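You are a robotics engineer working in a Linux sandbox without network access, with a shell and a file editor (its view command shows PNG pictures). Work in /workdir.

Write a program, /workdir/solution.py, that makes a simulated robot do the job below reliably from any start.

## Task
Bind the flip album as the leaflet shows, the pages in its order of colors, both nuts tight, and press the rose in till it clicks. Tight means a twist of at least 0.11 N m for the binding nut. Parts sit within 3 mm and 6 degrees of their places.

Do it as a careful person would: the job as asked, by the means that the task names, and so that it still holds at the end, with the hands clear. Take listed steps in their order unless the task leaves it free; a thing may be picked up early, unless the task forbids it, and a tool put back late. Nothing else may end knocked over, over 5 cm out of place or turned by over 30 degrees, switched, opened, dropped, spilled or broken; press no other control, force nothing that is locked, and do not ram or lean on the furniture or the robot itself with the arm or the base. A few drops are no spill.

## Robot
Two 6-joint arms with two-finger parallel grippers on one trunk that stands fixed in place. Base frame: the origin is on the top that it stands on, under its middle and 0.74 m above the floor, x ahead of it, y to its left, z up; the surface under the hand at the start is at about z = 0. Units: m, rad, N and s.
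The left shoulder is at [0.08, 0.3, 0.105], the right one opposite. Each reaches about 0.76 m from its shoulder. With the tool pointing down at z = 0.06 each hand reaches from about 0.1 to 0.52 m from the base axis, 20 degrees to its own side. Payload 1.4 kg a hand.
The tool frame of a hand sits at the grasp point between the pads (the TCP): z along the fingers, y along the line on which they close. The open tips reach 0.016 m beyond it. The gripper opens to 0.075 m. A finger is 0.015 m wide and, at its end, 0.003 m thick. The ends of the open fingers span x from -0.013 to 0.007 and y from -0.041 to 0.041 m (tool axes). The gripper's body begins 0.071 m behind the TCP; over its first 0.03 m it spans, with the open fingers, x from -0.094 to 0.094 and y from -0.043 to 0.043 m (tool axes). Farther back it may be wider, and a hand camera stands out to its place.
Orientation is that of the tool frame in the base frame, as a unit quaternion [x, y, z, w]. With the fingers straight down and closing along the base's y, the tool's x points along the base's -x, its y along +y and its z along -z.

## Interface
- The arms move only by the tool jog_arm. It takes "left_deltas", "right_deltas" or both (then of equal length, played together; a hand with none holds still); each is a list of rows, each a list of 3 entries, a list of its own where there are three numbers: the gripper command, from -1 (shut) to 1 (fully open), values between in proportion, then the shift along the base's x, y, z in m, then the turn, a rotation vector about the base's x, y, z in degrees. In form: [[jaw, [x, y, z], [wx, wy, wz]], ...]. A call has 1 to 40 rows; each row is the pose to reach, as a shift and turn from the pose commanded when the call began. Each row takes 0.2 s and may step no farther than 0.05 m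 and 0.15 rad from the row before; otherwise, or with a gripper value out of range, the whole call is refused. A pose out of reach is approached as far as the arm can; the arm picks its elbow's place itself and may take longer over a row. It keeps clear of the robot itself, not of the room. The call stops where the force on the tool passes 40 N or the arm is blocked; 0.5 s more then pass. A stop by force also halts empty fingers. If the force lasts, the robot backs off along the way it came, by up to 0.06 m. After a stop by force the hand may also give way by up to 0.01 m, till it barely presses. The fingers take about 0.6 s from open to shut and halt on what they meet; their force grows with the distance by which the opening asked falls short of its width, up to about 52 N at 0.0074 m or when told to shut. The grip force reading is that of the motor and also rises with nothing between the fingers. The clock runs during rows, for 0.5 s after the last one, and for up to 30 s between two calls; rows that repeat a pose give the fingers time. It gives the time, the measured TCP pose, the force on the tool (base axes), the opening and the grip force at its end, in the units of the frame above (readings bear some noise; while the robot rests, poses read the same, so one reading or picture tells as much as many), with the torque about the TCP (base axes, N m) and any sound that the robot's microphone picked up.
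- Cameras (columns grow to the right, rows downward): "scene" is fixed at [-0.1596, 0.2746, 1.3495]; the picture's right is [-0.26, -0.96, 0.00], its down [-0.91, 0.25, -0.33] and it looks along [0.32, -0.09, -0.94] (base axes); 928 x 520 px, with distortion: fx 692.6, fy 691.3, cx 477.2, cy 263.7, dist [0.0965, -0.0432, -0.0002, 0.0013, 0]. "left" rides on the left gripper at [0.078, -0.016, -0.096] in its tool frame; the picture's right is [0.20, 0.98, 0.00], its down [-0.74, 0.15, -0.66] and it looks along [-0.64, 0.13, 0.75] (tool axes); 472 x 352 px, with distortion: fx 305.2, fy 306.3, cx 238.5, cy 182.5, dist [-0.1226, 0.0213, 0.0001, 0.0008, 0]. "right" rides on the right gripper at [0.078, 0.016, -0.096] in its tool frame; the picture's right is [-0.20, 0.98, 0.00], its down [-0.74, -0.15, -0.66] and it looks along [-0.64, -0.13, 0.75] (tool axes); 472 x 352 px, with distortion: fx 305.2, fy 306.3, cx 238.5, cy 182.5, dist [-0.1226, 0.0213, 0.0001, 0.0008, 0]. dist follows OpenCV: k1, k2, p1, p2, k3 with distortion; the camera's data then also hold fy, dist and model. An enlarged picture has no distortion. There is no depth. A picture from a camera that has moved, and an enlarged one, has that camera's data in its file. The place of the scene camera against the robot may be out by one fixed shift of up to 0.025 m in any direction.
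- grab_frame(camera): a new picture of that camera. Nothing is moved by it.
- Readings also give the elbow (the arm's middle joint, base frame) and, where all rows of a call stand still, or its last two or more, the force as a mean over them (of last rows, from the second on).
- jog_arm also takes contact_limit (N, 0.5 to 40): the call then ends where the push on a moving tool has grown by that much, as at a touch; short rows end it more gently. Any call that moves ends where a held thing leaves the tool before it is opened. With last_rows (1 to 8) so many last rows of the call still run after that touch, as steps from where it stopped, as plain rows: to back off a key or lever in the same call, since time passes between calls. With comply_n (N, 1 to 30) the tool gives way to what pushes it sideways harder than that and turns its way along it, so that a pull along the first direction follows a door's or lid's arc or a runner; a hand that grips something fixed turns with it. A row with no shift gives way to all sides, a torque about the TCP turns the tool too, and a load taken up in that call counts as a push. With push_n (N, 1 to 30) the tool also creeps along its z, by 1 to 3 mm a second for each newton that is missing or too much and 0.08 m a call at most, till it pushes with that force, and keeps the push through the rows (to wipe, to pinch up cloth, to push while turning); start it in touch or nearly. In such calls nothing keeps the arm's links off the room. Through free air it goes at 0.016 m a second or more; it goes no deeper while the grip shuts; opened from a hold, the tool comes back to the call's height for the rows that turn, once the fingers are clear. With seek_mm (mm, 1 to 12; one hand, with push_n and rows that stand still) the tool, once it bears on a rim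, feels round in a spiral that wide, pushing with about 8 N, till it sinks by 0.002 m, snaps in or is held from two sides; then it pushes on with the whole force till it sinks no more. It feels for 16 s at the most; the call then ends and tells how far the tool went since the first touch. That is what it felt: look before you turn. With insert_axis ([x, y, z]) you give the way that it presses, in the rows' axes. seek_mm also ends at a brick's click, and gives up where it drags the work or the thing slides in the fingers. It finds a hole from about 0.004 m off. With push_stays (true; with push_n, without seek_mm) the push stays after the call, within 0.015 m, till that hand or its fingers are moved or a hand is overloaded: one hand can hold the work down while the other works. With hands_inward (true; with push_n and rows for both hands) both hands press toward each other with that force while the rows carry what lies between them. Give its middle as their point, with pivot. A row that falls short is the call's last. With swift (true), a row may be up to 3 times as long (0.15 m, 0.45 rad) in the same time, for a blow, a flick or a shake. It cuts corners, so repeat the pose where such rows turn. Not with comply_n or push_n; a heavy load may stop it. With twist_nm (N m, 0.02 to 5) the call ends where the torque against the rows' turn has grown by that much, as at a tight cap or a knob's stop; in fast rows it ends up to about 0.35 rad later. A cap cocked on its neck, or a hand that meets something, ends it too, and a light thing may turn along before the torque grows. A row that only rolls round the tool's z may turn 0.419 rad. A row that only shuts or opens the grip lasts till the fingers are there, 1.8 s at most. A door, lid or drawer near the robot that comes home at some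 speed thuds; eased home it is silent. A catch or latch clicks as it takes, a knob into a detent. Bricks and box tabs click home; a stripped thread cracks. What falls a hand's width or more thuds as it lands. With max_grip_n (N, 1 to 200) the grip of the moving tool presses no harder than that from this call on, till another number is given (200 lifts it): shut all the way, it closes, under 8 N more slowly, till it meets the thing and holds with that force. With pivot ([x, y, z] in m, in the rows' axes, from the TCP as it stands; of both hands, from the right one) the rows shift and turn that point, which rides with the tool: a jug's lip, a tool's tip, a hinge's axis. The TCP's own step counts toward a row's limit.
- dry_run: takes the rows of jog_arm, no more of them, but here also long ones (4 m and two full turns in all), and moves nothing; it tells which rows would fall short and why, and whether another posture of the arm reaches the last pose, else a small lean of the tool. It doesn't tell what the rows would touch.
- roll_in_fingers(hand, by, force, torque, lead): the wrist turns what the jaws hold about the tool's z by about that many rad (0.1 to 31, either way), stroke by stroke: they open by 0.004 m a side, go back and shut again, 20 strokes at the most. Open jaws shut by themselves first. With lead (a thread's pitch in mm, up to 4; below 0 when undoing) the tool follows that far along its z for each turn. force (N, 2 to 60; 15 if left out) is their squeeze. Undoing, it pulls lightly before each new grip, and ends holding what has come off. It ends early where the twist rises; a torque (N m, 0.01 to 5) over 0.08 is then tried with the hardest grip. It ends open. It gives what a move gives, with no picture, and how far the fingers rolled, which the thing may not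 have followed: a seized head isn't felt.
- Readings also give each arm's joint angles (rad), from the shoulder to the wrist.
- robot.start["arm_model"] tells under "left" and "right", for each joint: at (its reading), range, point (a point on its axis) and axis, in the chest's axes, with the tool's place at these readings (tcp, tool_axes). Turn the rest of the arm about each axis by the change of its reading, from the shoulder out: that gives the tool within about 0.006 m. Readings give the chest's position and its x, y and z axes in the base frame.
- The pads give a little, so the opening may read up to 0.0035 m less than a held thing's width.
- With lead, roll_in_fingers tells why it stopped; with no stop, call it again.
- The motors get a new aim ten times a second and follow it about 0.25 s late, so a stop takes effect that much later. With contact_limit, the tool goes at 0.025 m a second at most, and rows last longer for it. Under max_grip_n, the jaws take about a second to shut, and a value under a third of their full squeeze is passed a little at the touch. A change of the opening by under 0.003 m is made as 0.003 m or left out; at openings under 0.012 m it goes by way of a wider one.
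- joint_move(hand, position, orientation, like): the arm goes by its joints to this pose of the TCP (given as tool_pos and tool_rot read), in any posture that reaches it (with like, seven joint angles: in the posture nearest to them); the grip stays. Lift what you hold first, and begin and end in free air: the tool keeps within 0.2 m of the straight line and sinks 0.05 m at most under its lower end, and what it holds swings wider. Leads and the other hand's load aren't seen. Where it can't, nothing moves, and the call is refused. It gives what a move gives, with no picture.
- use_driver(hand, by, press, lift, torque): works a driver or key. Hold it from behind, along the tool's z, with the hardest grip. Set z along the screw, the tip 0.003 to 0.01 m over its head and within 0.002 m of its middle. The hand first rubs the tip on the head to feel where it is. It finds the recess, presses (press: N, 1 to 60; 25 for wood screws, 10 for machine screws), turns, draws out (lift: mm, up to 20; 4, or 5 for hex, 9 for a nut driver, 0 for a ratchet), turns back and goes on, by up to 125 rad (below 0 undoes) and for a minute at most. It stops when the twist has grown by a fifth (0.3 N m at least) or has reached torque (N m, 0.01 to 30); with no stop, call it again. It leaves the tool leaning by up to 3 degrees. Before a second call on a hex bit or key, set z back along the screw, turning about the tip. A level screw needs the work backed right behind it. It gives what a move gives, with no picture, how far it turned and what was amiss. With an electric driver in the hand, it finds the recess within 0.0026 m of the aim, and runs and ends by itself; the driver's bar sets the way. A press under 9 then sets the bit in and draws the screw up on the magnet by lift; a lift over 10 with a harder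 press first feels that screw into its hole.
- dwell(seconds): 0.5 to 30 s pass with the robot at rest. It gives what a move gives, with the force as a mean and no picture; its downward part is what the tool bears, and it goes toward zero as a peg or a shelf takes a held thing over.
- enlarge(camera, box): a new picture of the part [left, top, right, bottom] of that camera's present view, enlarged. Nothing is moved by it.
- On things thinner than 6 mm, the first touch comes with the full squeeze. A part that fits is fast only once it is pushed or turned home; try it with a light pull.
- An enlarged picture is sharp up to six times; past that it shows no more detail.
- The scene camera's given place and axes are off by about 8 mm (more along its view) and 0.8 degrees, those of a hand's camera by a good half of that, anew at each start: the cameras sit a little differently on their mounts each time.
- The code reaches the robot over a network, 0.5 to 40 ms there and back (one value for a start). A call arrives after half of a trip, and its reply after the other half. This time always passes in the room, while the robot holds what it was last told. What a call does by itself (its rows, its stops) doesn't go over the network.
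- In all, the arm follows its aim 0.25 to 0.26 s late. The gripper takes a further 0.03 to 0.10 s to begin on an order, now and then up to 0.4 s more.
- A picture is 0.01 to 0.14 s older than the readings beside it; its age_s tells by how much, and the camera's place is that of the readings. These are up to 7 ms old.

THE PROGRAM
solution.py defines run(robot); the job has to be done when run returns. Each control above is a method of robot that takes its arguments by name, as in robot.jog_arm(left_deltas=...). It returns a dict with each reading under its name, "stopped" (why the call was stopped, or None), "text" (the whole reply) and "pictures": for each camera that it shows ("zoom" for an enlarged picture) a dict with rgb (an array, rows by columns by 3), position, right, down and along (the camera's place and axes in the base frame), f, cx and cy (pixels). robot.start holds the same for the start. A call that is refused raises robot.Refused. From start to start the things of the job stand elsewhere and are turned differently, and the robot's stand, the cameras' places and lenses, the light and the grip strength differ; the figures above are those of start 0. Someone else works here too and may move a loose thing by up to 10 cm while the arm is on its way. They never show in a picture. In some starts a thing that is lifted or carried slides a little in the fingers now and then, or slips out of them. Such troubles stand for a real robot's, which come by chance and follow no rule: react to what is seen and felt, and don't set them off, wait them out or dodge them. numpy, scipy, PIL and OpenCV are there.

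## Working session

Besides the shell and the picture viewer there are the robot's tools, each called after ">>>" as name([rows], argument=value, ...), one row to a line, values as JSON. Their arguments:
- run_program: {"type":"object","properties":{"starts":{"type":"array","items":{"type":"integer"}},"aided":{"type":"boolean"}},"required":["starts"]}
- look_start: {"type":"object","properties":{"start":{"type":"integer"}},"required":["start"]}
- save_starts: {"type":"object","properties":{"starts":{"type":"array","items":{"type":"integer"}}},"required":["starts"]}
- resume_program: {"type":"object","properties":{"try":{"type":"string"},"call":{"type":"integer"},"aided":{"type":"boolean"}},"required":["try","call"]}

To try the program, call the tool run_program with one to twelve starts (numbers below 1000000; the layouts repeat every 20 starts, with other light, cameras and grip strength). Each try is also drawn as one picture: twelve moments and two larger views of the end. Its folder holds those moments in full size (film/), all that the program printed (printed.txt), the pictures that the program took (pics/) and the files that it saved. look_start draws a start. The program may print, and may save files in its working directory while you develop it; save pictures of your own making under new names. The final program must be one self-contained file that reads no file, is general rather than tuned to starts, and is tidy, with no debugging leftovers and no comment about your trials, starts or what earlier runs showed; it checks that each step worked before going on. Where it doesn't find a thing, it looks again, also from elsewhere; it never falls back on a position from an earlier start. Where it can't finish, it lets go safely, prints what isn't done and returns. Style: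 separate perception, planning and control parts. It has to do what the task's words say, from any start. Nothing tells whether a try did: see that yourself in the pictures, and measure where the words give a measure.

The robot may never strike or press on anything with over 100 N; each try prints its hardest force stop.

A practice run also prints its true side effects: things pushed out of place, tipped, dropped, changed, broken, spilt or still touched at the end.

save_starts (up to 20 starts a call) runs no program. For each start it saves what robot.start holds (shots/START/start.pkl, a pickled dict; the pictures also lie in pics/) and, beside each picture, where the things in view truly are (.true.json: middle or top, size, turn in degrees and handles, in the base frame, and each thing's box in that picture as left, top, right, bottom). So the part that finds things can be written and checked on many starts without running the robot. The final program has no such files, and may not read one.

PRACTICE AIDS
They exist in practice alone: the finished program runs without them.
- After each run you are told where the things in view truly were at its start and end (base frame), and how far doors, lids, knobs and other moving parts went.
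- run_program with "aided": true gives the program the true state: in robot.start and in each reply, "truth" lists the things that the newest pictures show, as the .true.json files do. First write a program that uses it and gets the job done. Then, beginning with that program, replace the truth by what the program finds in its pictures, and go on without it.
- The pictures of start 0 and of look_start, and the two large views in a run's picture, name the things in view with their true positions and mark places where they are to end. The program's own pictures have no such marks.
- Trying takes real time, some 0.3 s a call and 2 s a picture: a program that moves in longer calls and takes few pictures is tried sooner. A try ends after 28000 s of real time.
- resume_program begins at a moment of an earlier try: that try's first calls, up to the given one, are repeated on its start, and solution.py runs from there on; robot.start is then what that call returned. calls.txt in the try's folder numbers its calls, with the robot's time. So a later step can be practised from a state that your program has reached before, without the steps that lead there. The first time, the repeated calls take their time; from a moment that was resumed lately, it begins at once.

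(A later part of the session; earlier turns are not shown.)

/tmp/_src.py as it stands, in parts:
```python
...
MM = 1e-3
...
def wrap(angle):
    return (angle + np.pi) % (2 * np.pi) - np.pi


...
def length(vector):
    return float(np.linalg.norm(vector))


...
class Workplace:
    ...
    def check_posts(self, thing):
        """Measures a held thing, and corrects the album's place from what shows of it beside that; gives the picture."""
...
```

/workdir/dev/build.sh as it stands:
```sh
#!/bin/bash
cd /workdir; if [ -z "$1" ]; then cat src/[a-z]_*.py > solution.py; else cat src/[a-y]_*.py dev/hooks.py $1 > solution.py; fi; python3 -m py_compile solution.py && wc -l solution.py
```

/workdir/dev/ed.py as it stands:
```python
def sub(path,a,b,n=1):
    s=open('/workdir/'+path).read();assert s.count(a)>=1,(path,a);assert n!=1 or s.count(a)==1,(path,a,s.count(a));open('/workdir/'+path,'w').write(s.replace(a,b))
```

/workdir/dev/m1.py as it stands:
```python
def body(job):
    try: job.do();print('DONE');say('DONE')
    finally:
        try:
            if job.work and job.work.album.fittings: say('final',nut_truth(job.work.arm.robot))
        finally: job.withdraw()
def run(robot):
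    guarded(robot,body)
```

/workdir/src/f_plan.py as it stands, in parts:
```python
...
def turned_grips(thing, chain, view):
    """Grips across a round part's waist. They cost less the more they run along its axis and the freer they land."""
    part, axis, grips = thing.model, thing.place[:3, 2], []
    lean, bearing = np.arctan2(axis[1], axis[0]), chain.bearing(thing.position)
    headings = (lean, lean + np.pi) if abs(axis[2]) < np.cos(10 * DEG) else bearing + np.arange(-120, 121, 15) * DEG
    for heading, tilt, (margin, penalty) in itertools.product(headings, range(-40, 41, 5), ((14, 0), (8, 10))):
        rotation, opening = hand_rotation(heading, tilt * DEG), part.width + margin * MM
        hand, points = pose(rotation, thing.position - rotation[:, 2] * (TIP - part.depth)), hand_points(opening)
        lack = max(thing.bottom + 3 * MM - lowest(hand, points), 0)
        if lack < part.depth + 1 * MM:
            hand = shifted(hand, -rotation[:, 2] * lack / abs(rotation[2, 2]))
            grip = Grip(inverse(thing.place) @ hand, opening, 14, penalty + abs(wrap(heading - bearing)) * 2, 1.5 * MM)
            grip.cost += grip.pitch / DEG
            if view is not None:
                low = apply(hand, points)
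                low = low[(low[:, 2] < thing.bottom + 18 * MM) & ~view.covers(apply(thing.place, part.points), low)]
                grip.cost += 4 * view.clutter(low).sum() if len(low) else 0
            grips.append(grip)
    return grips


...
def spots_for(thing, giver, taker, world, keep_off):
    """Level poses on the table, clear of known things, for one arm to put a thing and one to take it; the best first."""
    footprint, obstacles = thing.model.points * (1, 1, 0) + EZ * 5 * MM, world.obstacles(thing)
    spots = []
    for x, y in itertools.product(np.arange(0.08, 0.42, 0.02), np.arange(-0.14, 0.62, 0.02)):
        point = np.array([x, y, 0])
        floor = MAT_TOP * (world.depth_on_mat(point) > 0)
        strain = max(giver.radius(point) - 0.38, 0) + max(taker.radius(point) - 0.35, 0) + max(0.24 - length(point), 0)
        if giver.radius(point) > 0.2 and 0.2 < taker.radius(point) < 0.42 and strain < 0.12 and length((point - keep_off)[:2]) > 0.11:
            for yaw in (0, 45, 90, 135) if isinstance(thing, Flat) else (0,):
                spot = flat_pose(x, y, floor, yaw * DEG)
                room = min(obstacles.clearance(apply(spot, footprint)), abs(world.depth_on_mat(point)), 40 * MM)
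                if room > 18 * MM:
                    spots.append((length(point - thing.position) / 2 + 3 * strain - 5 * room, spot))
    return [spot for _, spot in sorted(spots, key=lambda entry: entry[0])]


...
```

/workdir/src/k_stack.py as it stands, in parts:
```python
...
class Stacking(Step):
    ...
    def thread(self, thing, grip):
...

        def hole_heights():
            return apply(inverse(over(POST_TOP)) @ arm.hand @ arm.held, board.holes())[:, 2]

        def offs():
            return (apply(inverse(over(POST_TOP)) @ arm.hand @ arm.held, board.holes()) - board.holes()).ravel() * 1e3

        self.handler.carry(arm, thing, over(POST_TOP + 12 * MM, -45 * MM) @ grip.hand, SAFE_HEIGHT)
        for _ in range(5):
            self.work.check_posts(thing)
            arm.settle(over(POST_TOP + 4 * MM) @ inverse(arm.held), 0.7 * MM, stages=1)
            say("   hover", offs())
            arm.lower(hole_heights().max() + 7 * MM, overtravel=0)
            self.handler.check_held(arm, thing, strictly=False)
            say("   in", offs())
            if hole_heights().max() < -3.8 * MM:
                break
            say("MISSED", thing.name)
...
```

```bash
cd /workdir && cat > /tmp/e.py <<'E'
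exec(open('/workdir/dev/ed.py').read())
sub('src/f_plan.py','''    for heading, tilt, (margin, penalty) in itertools.product(headings, range(-40, 41, 5), ((14, 0), (8, 10))):''',
'''    for heading, tilt, (margin, room, penalty) in itertools.product(headings, range(-40, 41, 5), ((14, 1.5, 0), (8, 1.5, 10), (8, -2, 70))):''')
sub('src/f_plan.py','''penalty + abs(wrap(heading - bearing)) * 2, 1.5 * MM)''','''penalty + abs(wrap(heading - bearing)) * 2, room * MM)''')
sub('src/f_plan.py','''                    spots.append((length(point - thing.position) / 2 + 3 * strain - 5 * room, spot))''',
'''                    spots.append((length(point - thing.position) / 2 + 3 * strain - 5 * room + 0.15 * (floor == 0), spot))''')
sub('src/f_plan.py','''for one arm to put a thing and one to take it; the best first."""''','''for one arm to put a thing and one to take it; the best first.

    The mat is best, as things show well on it.
    """''')
E
python3 /tmp/e.py; cat > /tmp/t.py <<'E'
import re,glob,numpy as np
np.set_printoptions(suppress=True,precision=2,linewidth=200)
R=[]
for f in sorted(glob.glob('runs/04[0]_start*/log.txt')+glob.glob('runs/039_start*/log.txt')):
    L=open(f).read().split('\n');name=None
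    for i,l in enumerate(L):
        if 'checkpoint stack' in l: name=l.split()[5]
        m=re.search(r'   hover \[([^\]]*)\]',l)
        if m and len(m.group(1).split())==6:
            h=np.array(m.group(1).split(),float)
            for k in range(i+1,i+8):
                m=re.search(r'   in \[([^\]]*)\]',L[k])
                if m:
                    R.append((f[5:16],name,h,np.array(m.group(1).split(),float),'MISSED' in L[k+1]));break
for kind in('spacer','page'):
    X=[r for r in R if (r[1]=='spacer')==(kind=='spacer')]
    print(kind,len(X),sum(r[4] for r in X))
    for mi in(0,1):
        H=np.array([r[2] for r in X if r[4]==mi]);I=np.array([r[3] for r in X if r[4]==mi]);print(mi,'hover',H.mean(0),H.std(0),'in',I.mean(0),I.std(0))
for r in R:
    if r[0]=='040_start19': print(r[1:])
E
python3 /tmp/t.py
```

```text
spacer 125 14
0 hover [-0.12 -0.03  4.7  -0.12  0.07  4.95] [0.34 0.56 1.   0.34 0.56 1.09] in [-0.55 -0.34 -6.1  -0.56 -0.11 -6.25] [0.44 0.5  1.1  0.45 0.45 0.92]
1 hover [-0.11  0.32  4.91 -0.12  0.26  5.13] [0.54 0.71 1.22 0.54 0.64 1.3 ] in [-0.39 -0.09 -2.71 -0.54 -0.39 -1.64] [0.77 0.43 2.81 0.64 1.29 3.71]
page 164 34
0 hover [-0.06  0.06  4.57 -0.06  0.07  4.77] [0.37 0.5  0.81 0.38 0.51 0.86] in [ 0.01 -0.05 -7.05  0.   -0.02 -6.61] [0.4  0.51 1.02 0.4  0.55 0.92]
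1 hover [-0.31  0.11  4.77 -0.31  0.23  4.94] [0.47 0.61 1.03 0.47 0.58 0.97] in [ 0.01  0.41 -3.02 -0.04  0.5  -1.27] [0.52 0.88 2.85 0.52 0.89 1.35]
('spacer', array([-0.4,  1.9,  8.8, -0.4,  1.7,  9.5]), array([ -0.4,   0.5, -10. ,  -0.5,   0.4,  -8.9]), False)
('pink', array([-0.8,  1.8,  5.5, -0.8,  1.7,  5.6]), array([-0.5,  1.8,  0. , -0.5,  1.9, -0.2]), True)
('pink', array([0.4, 1. , 4.9, 0.4, 0.9, 5.1]), array([ 0.4,  2.8,  0. ,  0.4,  2.7, -0.2]), True)
('pink', array([-0.7, -0.2,  4.8, -0.7,  0.3,  4.3]), array([ 0.6, -0.1, -4.2,  0.6,  0.6, -4.7]), False)
('spacer', array([0. , 0.4, 6.4, 0. , 0.7, 6.9]), array([-0.3, -0. , -5.8, -0.3,  0.4, -6.3]), False)
('yellow', array([-0.4,  0.5,  5.8, -0.4,  0.3,  6.2]), array([-0.4,  0.2, -7. , -0.4, -0. , -6.6]), False)
('spacer', array([-0.7,  1.4,  8.2, -0.7,  1.1,  8.7]), array([-0.9,  0.3, -3.2, -0.9,  0.5, -3.9]), True)
('spacer', array([-0.8, -0.3,  3.8, -0.8, -0.2,  3.8]), array([-0.3,  0.2, -3.3, -0.3,  0.4, -3.8]), True)
('spacer', array([-0.5,  0.8,  7.1, -0.5,  0.5,  7.7]), array([-1.4,  0.3, -6.6, -1.4,  0.2, -6.7]), False)
('green', array([-0.2, -0.2,  5.2, -0.2,  0.1,  5.6]), array([ 0.7, -0.4, -6.1,  0.6, -0.1, -3. ]), True)
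('green', array([-0. , -0.2,  4.2, -0. , -0.3,  3.9]), array([ 0.3,  0. , -7.7,  0.3,  0. , -8. ]), False)
('spacer', array([-0.2, -0.7,  4. , -0.2, -0.4,  4.4]), array([ 0.1,  0.7, -4.5,  0.1,  0.9, -4.3]), False)
('blue', array([-0.9,  0.3,  5.1, -0.9,  0.3,  5.4]), array([-0.3,  1.6, -0.1, -0.3,  1.7,  0.9]), True)
('blue', array([-1.2,  0.2,  5. , -1.2,  0.4,  5.3]), array([-1.1,  1. , -0.2, -1.1,  1.2,  0.8]), True)
('blue', array([-0.6, -0.2,  4.4, -0.6, -0.2,  4.2]), array([-0.9, -1.3, -7.4, -1.2, -1.4, -0.3]), True)
('blue', array([-0.1,  0.3,  4.4, -0.1, -0. ,  4.6]), array([-0.1,  1.4, -0.4, -0.1,  1.9,  1.1]), True)
('blue', array([-0.2, -0.9,  4.4, -0.2, -1. ,  4.7]), array([ 0.2, -0.8, -5.4,  0. , -1.3, -0.3]), True)
('blue', array([-0.8,  1. ,  5.6, -0.8,  1.2,  5.8]), array([ 0.3,  1.4, -6. ,  0.3,  1.7, -5.8]), False)
('spacer', array([-0. ,  1.7,  7.9, -0. ,  1.5,  8.1]), array([-0.4,  0.6, -7.6, -0.4,  0.3, -8.4]), False)
('purple', array([-0.6,  1.5,  8.5, -0.6,  1.3,  8.5]), array([ 0.1,  1.3, -1.2,  0.1,  0.9, -1. ]), True)
('purple', array([0.7, 1. , 4.9, 0.7, 1.3, 5.1]), array([-0.2, -0.2, -7.4, -0.3,  0.3, -4.7]), False)
('front', array([-0.1, -0.6,  4.1, -0.1, -0.5,  3.9]), array([-0.2, -0.2, -6.4, -0.2, -0.1, -6.7]), False)
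```

```bash
cd /workdir && sed -i 's/        for _ in range(5):\n            self.work.check_posts/X/' src/k_stack.py && python3 - <<'E'
exec(open('/workdir/dev/ed.py').read())
sub('src/k_stack.py','''        for _ in range(5):
            self.work.check_posts(thing)''','''        for _ in range(7):
            self.work.check_posts(thing)''')
E
dev/build.sh dev/m1.py && python3 dev/lint.py
```

```text
2602 solution.py
unknown attrs ['ModuleType', 'Pickler', 'Unpickler', 'WeakSet', 'as_matrix', 'as_rotvec', 'dry_run', 'enlarge', 'flush', 'format_exc', 'from_matrix', 'from_quat', 'grab_frame', 'islice', 'jog_arm', 'lru_cache', 'modules', 'product', 'write']
unused ['resumed', 'run', 'persistent_id', 'persistent_load', 'PICS']
```

>>> run_program(starts=[13,14,15,19,101,102,103,106,107,108,110,111], aided=true)

```text
start 13: the program ran to its end; ended at 1218 s after 912 calls; force stops 0; side effects: none; picture: runs/046_start13/film.png
truly, at the start (base frame, m): back cover middle [0.282, 0.216, 0.033], turned 4.0 degrees; spacer strip middle [0.435, 0.256, 0.017], turned 0.0 degrees; album page middle [0.34, -0.019, 0.019], turned -90.0 degrees; spacer strip middle [0.435, 0.213, 0.017], turned 0.0 degrees; album page middle [0.254, 0.351, 0.019], turned -90.0 degrees; spacer strip middle [0.435, 0.17, 0.017], turned 0.0 degrees; album page middle [0.426, -0.019, 0.019], turned -90.0 degrees; spacer strip middle [0.435, 0.127, 0.017], turned 0.0 degrees; album page middle [0.426, 0.351, 0.019], turned -90.0 degrees; spacer strip middle [0.435, 0.084, 0.017], turned 0.0 degrees; album page middle [0.254, -0.019, 0.017], turned -90.0 degrees; front cover middle [0.34, 0.355, 0.017], turned -90.0 degrees; binding nut middle [0.231, -0.119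, 0.015], turned -79.0 degrees; binding nut middle [0.249, -0.207, 0.015], turned 144.0 degrees; page rest middle [0.34, 0.355, 0.011], turned -90.0 degrees; spacer rest middle [0.435, 0.17, 0.011], turned -90.0 degrees
truly, at the end (base frame, m): back cover middle [0.272, 0.174, 0.033], turned -131.0 degrees; album page middle [0.27, 0.172, 0.017], turned -131.0 degrees; spacer strip middle [0.287, 0.161, 0.019], turned -131.0 degrees; album page middle [0.27, 0.171, 0.024], turned -131.0 degrees; spacer strip middle [0.287, 0.161, 0.026], turned -131.0 degrees; album page middle [0.269, 0.171, 0.031], turned -131.0 degrees; spacer strip middle [0.287, 0.161, 0.033], turned -131.0 degrees; album page middle [0.27, 0.172, 0.038], turned -131.0 degrees; spacer strip middle [0.288, 0.162, 0.04], turned -131.0 degrees; album page middle [0.27, 0.171, 0.043], turned -131.0 degrees; front cover middle [0.272, 0.175, 0.047], turned -131.0 degrees; binding nut middle [0.317, 0.195, 0.058], turned 149.0 degrees; binding nut middle [0.257, 0.127, 0.058], turned 9.0 degrees; paper rose middle [0.239, 0.151, 0.055], turned 126.0 degrees; page rest middle [0.34, 0.355, 0.011], turned -90.0 degrees; spacer rest middle [0.435, 0.17, 0.011], turned -90.0 degrees
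DONE

start 14: the program ran to its end; ended at 1385 s after 1107 calls; force stops 0; side effects: none; picture: runs/046_start14/film.png
truly, at the start (base frame, m): back cover middle [0.134, 0.131, 0.027], turned 106.0 degrees; spacer strip middle [0.435, 0.156, 0.017], turned 0.0 degrees; album page middle [0.34, -0.119, 0.019], turned -90.0 degrees; spacer strip middle [0.435, 0.113, 0.017], turned 0.0 degrees; album page middle [0.254, 0.251, 0.019], turned -90.0 degrees; spacer strip middle [0.435, 0.07, 0.017], turned 0.0 degrees; album page middle [0.426, -0.119, 0.019], turned -90.0 degrees; spacer strip middle [0.435, 0.027, 0.017], turned 0.0 degrees; album page middle [0.426, 0.251, 0.019], turned -90.0 degrees; spacer strip middle [0.435, -0.016, 0.017], turned 0.0 degrees; album page middle [0.254, -0.119, 0.017], turned -90.0 degrees; front cover middle [0.34, 0.255, 0.017], turned -90.0 degrees; binding nut middle [0.182, -0.182, 0.009], turned -157.0 degrees; binding nut middle [0.515, -0.34, 0.011], turned -168.0 degrees; paper rose middle [0.336, 0.399, 0.016], turned -123.0 degrees; page rest middle [0.34, 0.255, 0.011], turned -90.0 degrees
truly, at the end (base frame, m): back cover middle [0.265, 0.069, 0.033], turned -152.0 degrees; album page middle [0.261, 0.068, 0.017], turned -151.0 degrees; spacer strip middle [0.274, 0.052, 0.019], turned -151.0 degrees; album page middle [0.261, 0.068, 0.024], turned -151.0 degrees; spacer strip middle [0.274, 0.052, 0.026], turned -151.0 degrees; album page middle [0.261, 0.068, 0.031], turned -151.0 degrees; spacer strip middle [0.274, 0.052, 0.033], turned -151.0 degrees; album page middle [0.261, 0.068, 0.038], turned -151.0 degrees; spacer strip middle [0.275, 0.052, 0.04], turned -152.0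 degrees; album page middle [0.262, 0.068, 0.043], turned -151.0 degrees; front cover middle [0.265, 0.07, 0.047], turned -151.0 degrees; binding nut middle [0.314, 0.073, 0.058], turned 63.0 degrees; binding nut middle [0.235, 0.03, 0.058], turned -127.0 degrees; paper rose middle [0.225, 0.059, 0.055], turned 150.0 degrees; page rest middle [0.34, 0.255, 0.011], turned -90.0 degrees; page rest middle [0.34, -0.116, 0.011], turned -90.0 degrees
DONE

start 15: the program ran to its end; ended at 1214 s after 916 calls; force stops 0; side effects: none; picture: runs/046_start15/film.png
truly, at the start (base frame, m): back cover middle [0.222, 0.134, 0.033], turned 149.0 degrees; spacer strip middle [0.39, 0.207, 0.017], turned 1.0 degrees; album page middle [0.299, -0.07, 0.019], turned -89.0 degrees; spacer strip middle [0.39, 0.164, 0.017], turned 1.0 degrees; album page middle [0.207, 0.299, 0.019], turned -89.0 degrees; spacer strip middle [0.391, 0.121, 0.017], turned 1.0 degrees; album page middle [0.385, -0.069, 0.019], turned -89.0 degrees; spacer strip middle [0.392, 0.078, 0.017], turned 1.0 degrees; album page middle [0.379, 0.301, 0.019], turned -89.0 degrees; spacer strip middle [0.392, 0.035, 0.017], turned 1.0 degrees; album page middle [0.213, -0.071, 0.017], turned -89.0 degrees; front cover middle [0.293, 0.304, 0.017], turned -89.0 degrees; binding nut middle [0.337, -0.177, 0.015], turned 13.0 degrees; binding nut middle [0.022, -0.109, 0.009], turned 41.0 degrees; paper rose middle [0.303, 0.418, 0.016], turned 142.0 degrees; page rest middle [0.293, 0.304, 0.011], turned -89.0 degrees
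truly, at the end (base frame, m): back cover middle [0.223, 0.121, 0.033], turned -147.0 degrees; spacer strip middle [0.234, 0.104, 0.012], turned -147.0 degrees; album page middle [0.22, 0.119, 0.017], turned -147.0 degrees; spacer strip middle [0.234, 0.104, 0.019], turned -147.0 degrees; album page middle [0.22, 0.119, 0.024], turned -147.0 degrees; spacer strip middle [0.234, 0.104, 0.026], turned -147.0 degrees; album page middle [0.219, 0.12, 0.031], turned -147.0 degrees; spacer strip middle [0.234, 0.105, 0.033], turned -147.0 degrees; album page middle [0.219, 0.12, 0.038], turned -147.0 degrees; spacer strip middle [0.234, 0.105, 0.04], turned -147.0 degrees; album page middle [0.22, 0.12, 0.043], turned -147.0 degrees; front cover middle [0.223, 0.122, 0.047], turned -147.0 degrees; binding nut middle [0.196, 0.08, 0.058], turned -133.0 degrees; binding nut middle [0.271, 0.129, 0.058], turned -85.0 degrees; paper rose middle [0.184, 0.108, 0.055], turned -32.0 degrees; page rest middle [0.293, 0.304, 0.011], turned -89.0 degrees
DONE

start 19: the program ran to its end; ended at 1238 s after 926 calls; force stops 0; side effects: none; picture: runs/046_start19/film.png
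truly, at the start (base frame, m): back cover middle [0.259, 0.071, 0.033], turned -64.0 degrees; spacer strip middle [0.432, 0.158, 0.017], turned -1.0 degrees; album page middle [0.332, -0.115, 0.019], turned -91.0 degrees; spacer strip middle [0.431, 0.115, 0.017], turned -1.0 degrees; album page middle [0.252, 0.256, 0.019], turned -91.0 degrees; spacer strip middle [0.43, 0.072, 0.017], turned -1.0 degrees; album page middle [0.418, -0.116, 0.019], turned -91.0 degrees; spacer strip middle [0.43, 0.029, 0.017], turned -1.0 degrees; album page middle [0.424, 0.254, 0.019], turned -91.0 degrees; spacer strip middle [0.429, -0.014, 0.017], turned -1.0 degrees; album page middle [0.246, -0.114, 0.017], turned -91.0 degrees; front cover middle [0.338, 0.259, 0.017], turned -91.0 degrees; binding nut middle [0.376, -0.261, 0.015], turned 9.0 degrees; binding nut middle [0.213, -0.282, 0.015], turned 14.0 degrees; paper rose middle [0.214, 0.413, 0.016], turned -35.0 degrees; page rest middle [0.338, 0.259, 0.011], turned -91.0 degrees
truly, at the end (base frame, m): back cover middle [0.264, 0.07, 0.033], turned -145.0 degrees; spacer strip middle [0.276, 0.054, 0.012], turned -145.0 degrees; album page middle [0.262, 0.068, 0.017], turned -145.0 degrees; spacer strip middle [0.276, 0.053, 0.019], turned -145.0 degrees; album page middle [0.261, 0.067, 0.024], turned -145.0 degrees; spacer strip middle [0.277, 0.054, 0.026], turned -145.0 degrees; album page middle [0.262, 0.068, 0.031], turned -144.0 degrees; album page middle [0.262, 0.068, 0.038], turned -145.0 degrees; spacer strip middle [0.276, 0.054, 0.04], turned -145.0 degrees; album page middle [0.261, 0.068, 0.043], turned -145.0 degrees; front cover middle [0.265, 0.07, 0.047], turned -145.0 degrees; binding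 nut middle [0.239, 0.027, 0.058], turned -108.0 degrees; binding nut middle [0.313, 0.079, 0.058], turned -71.0 degrees; paper rose middle [0.226, 0.055, 0.055], turned 144.0 degrees; page rest middle [0.338, 0.259, 0.011], turned -91.0 degrees; page rest middle [0.333, -0.111, 0.011], turned -91.0 degrees
DONE

start 101: the program ran to its end; ended at 1187 s after 932 calls; force stops 0; side effects: none; picture: runs/046_start101/film.png
truly, at the start (base frame, m): back cover middle [0.273, 0.188, 0.033], turned -81.0 degrees; spacer strip middle [0.435, 0.249, 0.017], turned -1.0 degrees; album page middle [0.335, -0.024, 0.019], turned -91.0 degrees; spacer strip middle [0.434, 0.206, 0.017], turned -1.0 degrees; album page middle [0.256, 0.347, 0.019], turned -91.0 degrees; spacer strip middle [0.433, 0.163, 0.017], turned -1.0 degrees; album page middle [0.421, -0.026, 0.019], turned -91.0 degrees; spacer strip middle [0.433, 0.12, 0.017], turned -1.0 degrees; album page middle [0.428, 0.344, 0.019], turned -91.0 degrees; spacer strip middle [0.432, 0.077, 0.017], turned -1.0 degrees; album page middle [0.249, -0.023, 0.017], turned -91.0 degrees; front cover middle [0.342, 0.35, 0.017], turned -91.0 degrees; binding nut middle [0.204, -0.192, 0.015], turned -62.0 degrees; paper rose middle [0.387, 0.513, 0.016], turned -135.0 degrees; page rest middle [0.342, 0.35, 0.011], turned -91.0 degrees; spacer rest middle [0.433, 0.163, 0.011], turned -91.0 degrees
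truly, at the end (base frame, m): back cover middle [0.258, 0.166, 0.033], turned -131.0 degrees; spacer strip middle [0.273, 0.152, 0.012], turned -131.0 degrees; album page middle [0.255, 0.162, 0.017], turned -131.0 degrees; spacer strip middle [0.273, 0.152, 0.019], turned -131.0 degrees; album page middle [0.255, 0.163, 0.024], turned -131.0 degrees; spacer strip middle [0.273, 0.152, 0.026], turned -131.0 degrees; album page middle [0.255, 0.163, 0.031], turned -131.0 degrees; spacer strip middle [0.273, 0.153, 0.033], turned -131.0 degrees; album page middle [0.255, 0.163, 0.038], turned -131.0 degrees; spacer strip middle [0.273, 0.152, 0.04], turned -131.0 degrees; album page middle [0.255, 0.163, 0.043], turned -131.0 degrees; front cover middle [0.258, 0.166, 0.047], turned -131.0 degrees; binding nut middle [0.243, 0.118, 0.058], turned -31.0 degrees; binding nut middle [0.303, 0.186, 0.058], turned 174.0 degrees; paper rose middle [0.225, 0.142, 0.055], turned 59.0 degrees; page rest middle [0.342, 0.35, 0.011], turned -91.0 degrees
DONE

start 102: the program ran to its end; ended at 1214 s after 941 calls; force stops 0; side effects: none; picture: runs/046_start102/film.png
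truly, at the start (base frame, m): back cover middle [0.233, 0.209, 0.033], turned -174.0 degrees; spacer strip middle [0.426, 0.26, 0.017], turned 1.0 degrees; album page middle [0.336, -0.016, 0.019], turned -89.0 degrees; spacer strip middle [0.426, 0.217, 0.017], turned 1.0 degrees; album page middle [0.243, 0.352, 0.019], turned -89.0 degrees; spacer strip middle [0.427, 0.174, 0.017], turned 1.0 degrees; album page middle [0.422, -0.015, 0.019], turned -89.0 degrees; spacer strip middle [0.428, 0.131, 0.017], turned 1.0 degrees; album page middle [0.415, 0.355, 0.019], turned -89.0 degrees; spacer strip middle [0.429, 0.088, 0.017], turned 1.0 degrees; album page middle [0.25, -0.018, 0.017], turned -89.0 degrees; front cover middle [0.329, 0.358, 0.017], turned -89.0 degrees; binding nut middle [0.213, -0.184, 0.015], turned 172.0 degrees; binding nut middle [0.157, -0.075, 0.009], turned 24.0 degrees; paper rose middle [0.19, 0.487, 0.016], turned -40.0 degrees; page rest middle [0.329, 0.358, 0.011], turned -89.0 degrees
truly, at the end (base frame, m): back cover middle [0.26, 0.169, 0.033], turned -133.0 degrees; spacer strip middle [0.274, 0.155, 0.012], turned -133.0 degrees; album page middle [0.256, 0.167, 0.017], turned -133.0 degrees; spacer strip middle [0.274, 0.155, 0.019], turned -133.0 degrees; album page middle [0.257, 0.166, 0.024], turned -133.0 degrees; album page middle [0.257, 0.167, 0.031], turned -133.0 degrees; spacer strip middle [0.274, 0.156, 0.033], turned -133.0 degrees; album page middle [0.257, 0.166, 0.038], turned -133.0 degrees; spacer strip middle [0.274, 0.156, 0.04], turned -133.0 degrees; album page middle [0.257, 0.167, 0.043], turned -133.0 degrees; front cover middle [0.26, 0.17, 0.047], turned -133.0 degrees; binding nut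 middle [0.244, 0.123, 0.058], turned 27.0 degrees; binding nut middle [0.305, 0.189, 0.058], turned -53.0 degrees; paper rose middle [0.225, 0.147, 0.055], turned 126.0 degrees; page rest middle [0.329, 0.358, 0.011], turned -89.0 degrees; spacer rest middle [0.427, 0.174, 0.011], turned -89.0 degrees
DONE

start 103: the program ran to its end; ended at 1082 s after 823 calls; force stops 0; side effects: none; picture: runs/046_start103/film.png
truly, at the start (base frame, m): back cover middle [0.179, 0.131, 0.032], turned 152.0 degrees; spacer strip middle [0.431, 0.252, 0.017], turned 0.0 degrees; album page middle [0.335, -0.023, 0.019], turned -90.0 degrees; spacer strip middle [0.431, 0.209, 0.017], turned 0.0 degrees; album page middle [0.251, 0.347, 0.019], turned -90.0 degrees; spacer strip middle [0.431, 0.166, 0.017], turned 0.0 degrees; album page middle [0.421, -0.023, 0.019], turned -90.0 degrees; spacer strip middle [0.431, 0.123, 0.017], turned 0.0 degrees; album page middle [0.423, 0.347, 0.019], turned -90.0 degrees; spacer strip middle [0.431, 0.08, 0.017], turned 0.0 degrees; album page middle [0.249, -0.023, 0.017], turned -90.0 degrees; front cover middle [0.337, 0.351, 0.017], turned -90.0 degrees; binding nut middle [0.271, -0.162, 0.015], turned -56.0 degrees; binding nut middle [0.189, -0.178, 0.015], turned 178.0 degrees; paper rose middle [0.332, 0.437, 0.016], turned 60.0 degrees; page rest middle [0.337, 0.351, 0.011], turned -90.0 degrees
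truly, at the end (base frame, m): back cover middle [0.261, 0.168, 0.033], turned -131.0 degrees; spacer strip middle [0.276, 0.154, 0.012], turned -131.0 degrees; album page middle [0.259, 0.165, 0.017], turned -131.0 degrees; spacer strip middle [0.276, 0.155, 0.019], turned -131.0 degrees; album page middle [0.258, 0.165, 0.024], turned -131.0 degrees; spacer strip middle [0.276, 0.154, 0.026], turned -131.0 degrees; album page middle [0.258, 0.165, 0.031], turned -131.0 degrees; spacer strip middle [0.276, 0.155, 0.033], turned -131.0 degrees; album page middle [0.258, 0.165, 0.038], turned -131.0 degrees; spacer strip middle [0.276, 0.155, 0.04], turned -131.0 degrees; album page middle [0.259, 0.165, 0.043], turned -131.0 degrees; front cover middle [0.261, 0.168, 0.047], turned -131.0 degrees; binding nut middle [0.246, 0.121, 0.058], turned -140.0 degrees; binding nut middle [0.305, 0.188, 0.058], turned 36.0 degrees; paper rose middle [0.227, 0.145, 0.055], turned -72.0 degrees; page rest middle [0.337, 0.351, 0.011], turned -90.0 degrees
DONE

start 106: the program ran to its end; ended at 1189 s after 890 calls; force stops 0; side effects: none; picture: runs/046_start106/film.png
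truly, at the start (base frame, m): back cover middle [0.162, 0.193, 0.031], turned -153.0 degrees; spacer strip middle [0.432, 0.257, 0.017], turned 0.0 degrees; album page middle [0.338, -0.018, 0.019], turned -90.0 degrees; spacer strip middle [0.432, 0.214, 0.017], turned 0.0 degrees; album page middle [0.25, 0.352, 0.019], turned -90.0 degrees; spacer strip middle [0.432, 0.171, 0.017], turned 0.0 degrees; album page middle [0.424, -0.018, 0.019], turned -90.0 degrees; spacer strip middle [0.432, 0.128, 0.017], turned 0.0 degrees; album page middle [0.422, 0.352, 0.019], turned -90.0 degrees; spacer strip middle [0.432, 0.085, 0.017], turned 0.0 degrees; album page middle [0.252, -0.018, 0.017], turned -90.0 degrees; front cover middle [0.336, 0.356, 0.017], turned -90.0 degrees; binding nut middle [0.225, -0.243, 0.011], turned -28.0 degrees; binding nut middle [0.353, -0.21, 0.015], turned 174.0 degrees; paper rose middle [0.34, 0.455, 0.016], turned -116.0 degrees; page rest middle [0.336, 0.356, 0.011], turned -90.0 degrees
truly, at the end (base frame, m): back cover middle [0.257, 0.178, 0.033], turned -132.0 degrees; album page middle [0.255, 0.176, 0.017], turned -132.0 degrees; spacer strip middle [0.273, 0.165, 0.019], turned -132.0 degrees; album page middle [0.255, 0.175, 0.024], turned -132.0 degrees; spacer strip middle [0.272, 0.165, 0.026], turned -133.0 degrees; album page middle [0.255, 0.175, 0.031], turned -132.0 degrees; spacer strip middle [0.272, 0.165, 0.033], turned -133.0 degrees; album page middle [0.255, 0.176, 0.038], turned -133.0 degrees; spacer strip middle [0.272, 0.165, 0.04], turned -132.0 degrees; album page middle [0.255, 0.176, 0.043], turned -132.0 degrees; front cover middle [0.258, 0.179, 0.047], turned -133.0 degrees; binding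 nut middle [0.303, 0.198, 0.058], turned -38.0 degrees; binding nut middle [0.242, 0.132, 0.058], turned 76.0 degrees; paper rose middle [0.223, 0.156, 0.055], turned 102.0 degrees; page rest middle [0.336, 0.356, 0.011], turned -90.0 degrees; spacer rest middle [0.432, 0.171, 0.011], turned -90.0 degrees
DONE

start 107: the program ran to its end; ended at 1342 s after 1054 calls; force stops 0; side effects: none; picture: runs/046_start107/film.png
truly, at the start (base frame, m): back cover middle [0.192, 0.156, 0.033], turned 136.0 degrees; spacer strip middle [0.424, 0.26, 0.017], turned 0.0 degrees; album page middle [0.328, -0.015, 0.019], turned -90.0 degrees; spacer strip middle [0.424, 0.217, 0.017], turned 0.0 degrees; album page middle [0.243, 0.355, 0.019], turned -90.0 degrees; spacer strip middle [0.424, 0.174, 0.017], turned 0.0 degrees; album page middle [0.414, -0.015, 0.019], turned -90.0 degrees; spacer strip middle [0.424, 0.131, 0.017], turned 0.0 degrees; album page middle [0.415, 0.355, 0.019], turned -90.0 degrees; spacer strip middle [0.424, 0.088, 0.017], turned 0.0 degrees; album page middle [0.242, -0.015, 0.017], turned -90.0 degrees; front cover middle [0.329, 0.359, 0.017], turned -90.0 degrees; binding nut middle [0.381, -0.146, 0.015], turned -55.0 degrees; binding nut middle [0.185, -0.165, 0.015], turned -35.0 degrees; paper rose middle [0.493, 0.383, 0.016], turned -131.0 degrees; page rest middle [0.329, 0.359, 0.011], turned -90.0 degrees
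truly, at the end (base frame, m): back cover middle [0.248, 0.179, 0.033], turned -134.0 degrees; spacer strip middle [0.263, 0.165, 0.012], turned -134.0 degrees; album page middle [0.246, 0.176, 0.017], turned -134.0 degrees; spacer strip middle [0.263, 0.165, 0.019], turned -134.0 degrees; album page middle [0.246, 0.176, 0.024], turned -133.0 degrees; spacer strip middle [0.263, 0.165, 0.026], turned -134.0 degrees; album page middle [0.245, 0.177, 0.031], turned -134.0 degrees; spacer strip middle [0.263, 0.166, 0.033], turned -134.0 degrees; album page middle [0.245, 0.177, 0.038], turned -134.0 degrees; spacer strip middle [0.262, 0.166, 0.04], turned -134.0 degrees; album page middle [0.245, 0.176, 0.043], turned -134.0 degrees; front cover middle [0.248, 0.179, 0.047], turned -134.0 degrees; binding nut middle [0.232, 0.133, 0.058], turned -134.0 degrees; binding nut middle [0.294, 0.198, 0.058], turned -84.0 degrees; paper rose middle [0.213, 0.157, 0.055], turned 24.0 degrees; page rest middle [0.329, 0.359, 0.011], turned -90.0 degrees
DONE

start 108: the program ran to its end; ended at 1308 s after 1126 calls; force stops 0; side effects: none; picture: runs/046_start108/film.png
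truly, at the start (base frame, m): back cover middle [0.215, 0.177, 0.033], turned 5.0 degrees; spacer strip middle [0.385, 0.306, 0.017], turned 0.0 degrees; album page middle [0.29, 0.031, 0.019], turned -90.0 degrees; spacer strip middle [0.385, 0.263, 0.017], turned 0.0 degrees; album page middle [0.204, 0.401, 0.019], turned -90.0 degrees; spacer strip middle [0.385, 0.22, 0.017], turned 0.0 degrees; album page middle [0.376, 0.031, 0.019], turned -90.0 degrees; spacer strip middle [0.385, 0.177, 0.017], turned 0.0 degrees; album page middle [0.376, 0.401, 0.019], turned -90.0 degrees; spacer strip middle [0.385, 0.134, 0.017], turned 0.0 degrees; album page middle [0.204, 0.031, 0.017], turned -90.0 degrees; front cover middle [0.29, 0.405, 0.017], turned -90.0 degrees; binding nut middle [0.143, -0.144, 0.015], turned -127.0 degrees; binding nut middle [0.107, -0.056, 0.009], turned 64.0 degrees; paper rose middle [0.144, 0.462, 0.016], turned -54.0 degrees; spacer rest middle [0.385, 0.22, 0.011], turned -90.0 degrees
truly, at the end (base frame, m): back cover middle [0.228, 0.211, 0.033], turned -129.0 degrees; album page middle [0.225, 0.208, 0.017], turned -129.0 degrees; spacer strip middle [0.244, 0.198, 0.019], turned -129.0 degrees; album page middle [0.225, 0.208, 0.024], turned -129.0 degrees; spacer strip middle [0.244, 0.198, 0.026], turned -129.0 degrees; album page middle [0.225, 0.208, 0.031], turned -129.0 degrees; spacer strip middle [0.244, 0.199, 0.033], turned -129.0 degrees; album page middle [0.226, 0.209, 0.038], turned -130.0 degrees; spacer strip middle [0.244, 0.199, 0.04], turned -129.0 degrees; album page middle [0.226, 0.208, 0.043], turned -129.0 degrees; front cover middle [0.228, 0.211, 0.047], turned -129.0 degrees; binding nut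 middle [0.215, 0.163, 0.058], turned 154.0 degrees; binding nut middle [0.272, 0.233, 0.058], turned 6.0 degrees; paper rose middle [0.195, 0.186, 0.055], turned 110.0 degrees; spacer rest middle [0.385, 0.22, 0.011], turned -90.0 degrees; project board middle [0.425, 0.22, 0.003], turned -90.0 degrees
DONE

start 110: the program ran to its end; ended at 352 s after 285 calls; force stops 0; side effects: none; picture: runs/046_start110/film.png
truly, at the start (base frame, m): back cover middle [0.18, 0.143, 0.032], turned 148.0 degrees; spacer strip middle [0.435, 0.256, 0.017], turned 0.0 degrees; album page middle [0.34, -0.019, 0.019], turned -90.0 degrees; spacer strip middle [0.435, 0.213, 0.017], turned 0.0 degrees; album page middle [0.254, 0.351, 0.019], turned -90.0 degrees; spacer strip middle [0.435, 0.17, 0.017], turned 0.0 degrees; album page middle [0.426, -0.019, 0.019], turned -90.0 degrees; spacer strip middle [0.435, 0.127, 0.017], turned 0.0 degrees; album page middle [0.426, 0.351, 0.019], turned -90.0 degrees; spacer strip middle [0.435, 0.084, 0.017], turned 0.0 degrees; album page middle [0.254, -0.019, 0.017], turned -90.0 degrees; front cover middle [0.34, 0.355, 0.017], turned -90.0 degrees; binding nut middle [0.205, -0.211, 0.015], turned -21.0 degrees; binding nut middle [0.141, -0.092, 0.009], turned -31.0 degrees; paper rose middle [0.224, 0.481, 0.016], turned -125.0 degrees; page rest middle [0.34, 0.355, 0.011], turned -90.0 degrees
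truly, at the end (base frame, m): back cover middle [0.265, 0.178, 0.033], turned -120.0 degrees; album page middle [0.263, 0.175, 0.018], turned -120.0 degrees; album page middle [0.263, 0.175, 0.025], turned -120.0 degrees; spacer strip middle [0.283, 0.168, 0.026], turned -120.0 degrees; album page middle [0.341, 0.092, 0.014], turned -105.0 degrees; spacer strip middle [0.434, 0.127, 0.023], turned -1.0 degrees; album page middle [0.426, 0.351, 0.019], turned -90.0 degrees; spacer strip middle [0.277, 0.536, 0.008], turned 1.0 degrees; album page middle [0.254, -0.019, 0.017], turned -90.0 degrees; front cover middle [0.34, 0.355, 0.017], turned -90.0 degrees; binding nut middle [0.205, -0.211, 0.015], turned -21.0 degrees; binding nut middle [0.141, -0.092, 0.009], turned -31.0 degrees; paper rose middle [0.224, 0.481, 0.016], turned -125.0 degrees; page rest middle [0.34, 0.355, 0.011], turned -90.0 degrees; spacer rest middle [0.435, 0.17, 0.011], turned -90.0 degrees; project board middle [0.475, 0.17, 0.003], turned -90.0 degrees
^^^^^^^^^^^^^^^^^^^^^^^^^^^^^^^^^^^^^^^^^^^^^
  File "solution.py", line 2005, in bring
    self.rearrange(thing)
    ~~~~~~~~~~~~~~^^^^^^^
  File "solution.py", line 1996, in rearrange
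    raise Unfinished(f"no way to take hold of the {thing.name}")
sol.Unfinished: no way to take hold of the green

start 111: the program ran to its end; ended at 1171 s after 900 calls; force stops 0; side effects: none; picture: runs/046_start111/film.png
truly, at the start (base frame, m): back cover middle [0.176, 0.191, 0.031], turned -28.0 degrees; spacer strip middle [0.446, 0.251, 0.017], turned -1.0 degrees; album page middle [0.345, -0.021, 0.019], turned -91.0 degrees; spacer strip middle [0.445, 0.208, 0.017], turned -1.0 degrees; album page middle [0.268, 0.351, 0.019], turned -91.0 degrees; spacer strip middle [0.444, 0.165, 0.017], turned -1.0 degrees; album page middle [0.431, -0.023, 0.019], turned -91.0 degrees; spacer strip middle [0.443, 0.122, 0.017], turned -1.0 degrees; album page middle [0.44, 0.346, 0.019], turned -91.0 degrees; spacer strip middle [0.442, 0.079, 0.017], turned -1.0 degrees; album page middle [0.259, -0.019, 0.017], turned -91.0 degrees; front cover middle [0.354, 0.353, 0.017], turned -91.0 degrees; binding nut middle [0.28, -0.2, 0.015], turned -23.0 degrees; binding nut middle [0.201, -0.19, 0.015], turned 76.0 degrees; paper rose middle [0.218, 0.46, 0.016], turned -35.0 degrees; page rest middle [0.354, 0.353, 0.011], turned -91.0 degrees
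truly, at the end (base frame, m): back cover middle [0.271, 0.168, 0.033], turned -131.0 degrees; spacer strip middle [0.286, 0.155, 0.012], turned -131.0 degrees; album page middle [0.268, 0.166, 0.017], turned -130.0 degrees; spacer strip middle [0.287, 0.155, 0.019], turned 49.0 degrees; album page middle [0.269, 0.165, 0.024], turned -131.0 degrees; spacer strip middle [0.286, 0.155, 0.026], turned -131.0 degrees; album page middle [0.269, 0.166, 0.031], turned -130.0 degrees; spacer strip middle [0.286, 0.156, 0.033], turned -131.0 degrees; album page middle [0.268, 0.166, 0.038], turned -131.0 degrees; spacer strip middle [0.286, 0.155, 0.04], turned -131.0 degrees; album page middle [0.269, 0.166, 0.043], turned -131.0 degrees; front cover middle [0.271, 0.169, 0.047], turned -130.0 degrees; binding nut middle [0.257, 0.121, 0.058], turned -154.0 degrees; binding nut middle [0.315, 0.189, 0.058], turned -63.0 degrees; paper rose middle [0.238, 0.145, 0.055], turned 150.0 degrees; page rest middle [0.354, 0.353, 0.011], turned -91.0 degrees
DONE
```

```bash
cd /workdir && cp -r src bak/src_04 && grep -v 'dry' runs/046_start110/log.txt | cut -c1-190 | sed -n '/stack the yellow/,/Traceback/p'
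```

```text
c181 == checkpoint stack the yellow page
c185 sight yellow 0.9881 328 (-0.1 -0.2 0.4 | 0.3 0.0 -0.1) 15.17 0.7028
c190 grip yellow 3 0.0557 9.5 (-0.1 0.4 0.0 | -0.1 -0.3 -0.2)
c191 held 0.7797 264 (0.5 0.0 0.4 | 0.9 0.0 -0.2)
c195 held 0.9006 277 (-0.0 -0.0 -0.0 | -0.4 0.0 0.0)
c195 posts 0.905 20 0.8929 (1.6 0.5 0.1 | 0.0 0.0 -0.2)
c197    hover [-0.4 0.4 4.7 -0.4 0.5 4.3]
c199 held 0.859 268 (0.0 0.0 0.0 | 0.3 0.0 0.0)
c199    in [-0.5 -0.7 -6.8 -0.5 -0.5 -7.2]
c200    down [-0.3 -0.2 5.4 -0.3 -0 5]
c205 sight back 0.9591 365 (-2.1 -0.4 0.4 | -0.1 0.1 0.4) 6.568 0.1458
c205 layer yellow 0.9638 343 [-0.0779 -0.0523 0.1477 -0.0782 -0.0375 0.4134] 0.5341
c205 == checkpoint stack the spacer
c208 sight spacer 1 129 (1.4 1.5 -0.9 | 0.0 -0.4 0.3) 14.66 0.1802
c215 grip spacer 3 0.0156 12.5 (-0.9 0.9 -0.7 | 0.3 -0.2 -0.1)
c216 held 1 83 (-0.7 0.1 0.2 | -0.2 0.1 -0.1)
c220 held 0.8865 72 (-0.3 -0.3 -1.5 | -0.3 -0.5 0.0)
c220 posts 0.8981 158 0.9583 (1.5 0.2 0.4 | 0.0 0.0 -0.2)
c226    hover [-0.3 0.2 4.7 -0.3 0.8 4.7]
c228 held 0.6044 57 (-0.1 0.0 0.0 | 0.0 -0.2 0.0)
c228 held 0.6213 59 (-0.1 0.0 0.1 | -0.0 -0.1 0.0)
c228    in [-0.5 -0.6 -6.8 -0.5 0.2 -6.5]
c229    down [-0.2 -0.7 4.7 -0.2 -0.1 5]
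c234 sight back 0.9038 272 (-1.3 -5.0 -0.3 | -1.4 0.0 0.3) 6.06 1.414
c234 layer spacer 0.8397 127 [-0.1 0.9 2 -0.1 1.3 1.4] 2.028
c234 == checkpoint stack the green page
c237 sight green 1 330 (2.2 0.2 0.5 | -0.1 -0.4 -0.1) 14.96 0.1684
c241 grip green 5 0.0552 14 (-0.2 1.9 -2.0 | -0.1 0.1 -0.1)
c242 held 0.9093 291 (-1.0 -0.0 0.0 | 0.6 -0.1 -0.0)
c245 !! jog_arm stopped in row 16 (left hand): the held thing left the tool; the commanded pose is now the measured one {'heard': 'thud', 'stopped in row 16 (left hand)': 'the held thing lef
c245 SETBACK green 0.044 [0.3152 0.1255 0.1159]
c252 sight back 0.9139 265 (-0.1 0.7 0.1 | 0.2 0.1 0.0) 6.149 1.205
c255 spotted green [0.3389 0.0983 0.0109] [9.8 -12.8 -106.1]
c261 sight spacer 1 130 (-0.2 -0.3 -0.1 | -0.1 0.1 -0.5) 13.95 0.2079
c265 grip spacer 3 0.0154 15.7 (0.9 0.8 -0.1 | 0.1 0.3 0.1)
c266 held 1 83 (-0.1 0.2 0.2 | 0.4 0.1 -0.0)
c267 rearrange spacer left [0.28 0.54 0.006] 0 0
c270 held 0.935 79 (-0.4 -0.2 0.7 | -0.5 0.4 -0.0)
c280 spotted spacer [0.279 0.5406 0.0077] [0.4114 -0.024 0.3109]
c285 Traceback (most recent call last):
```

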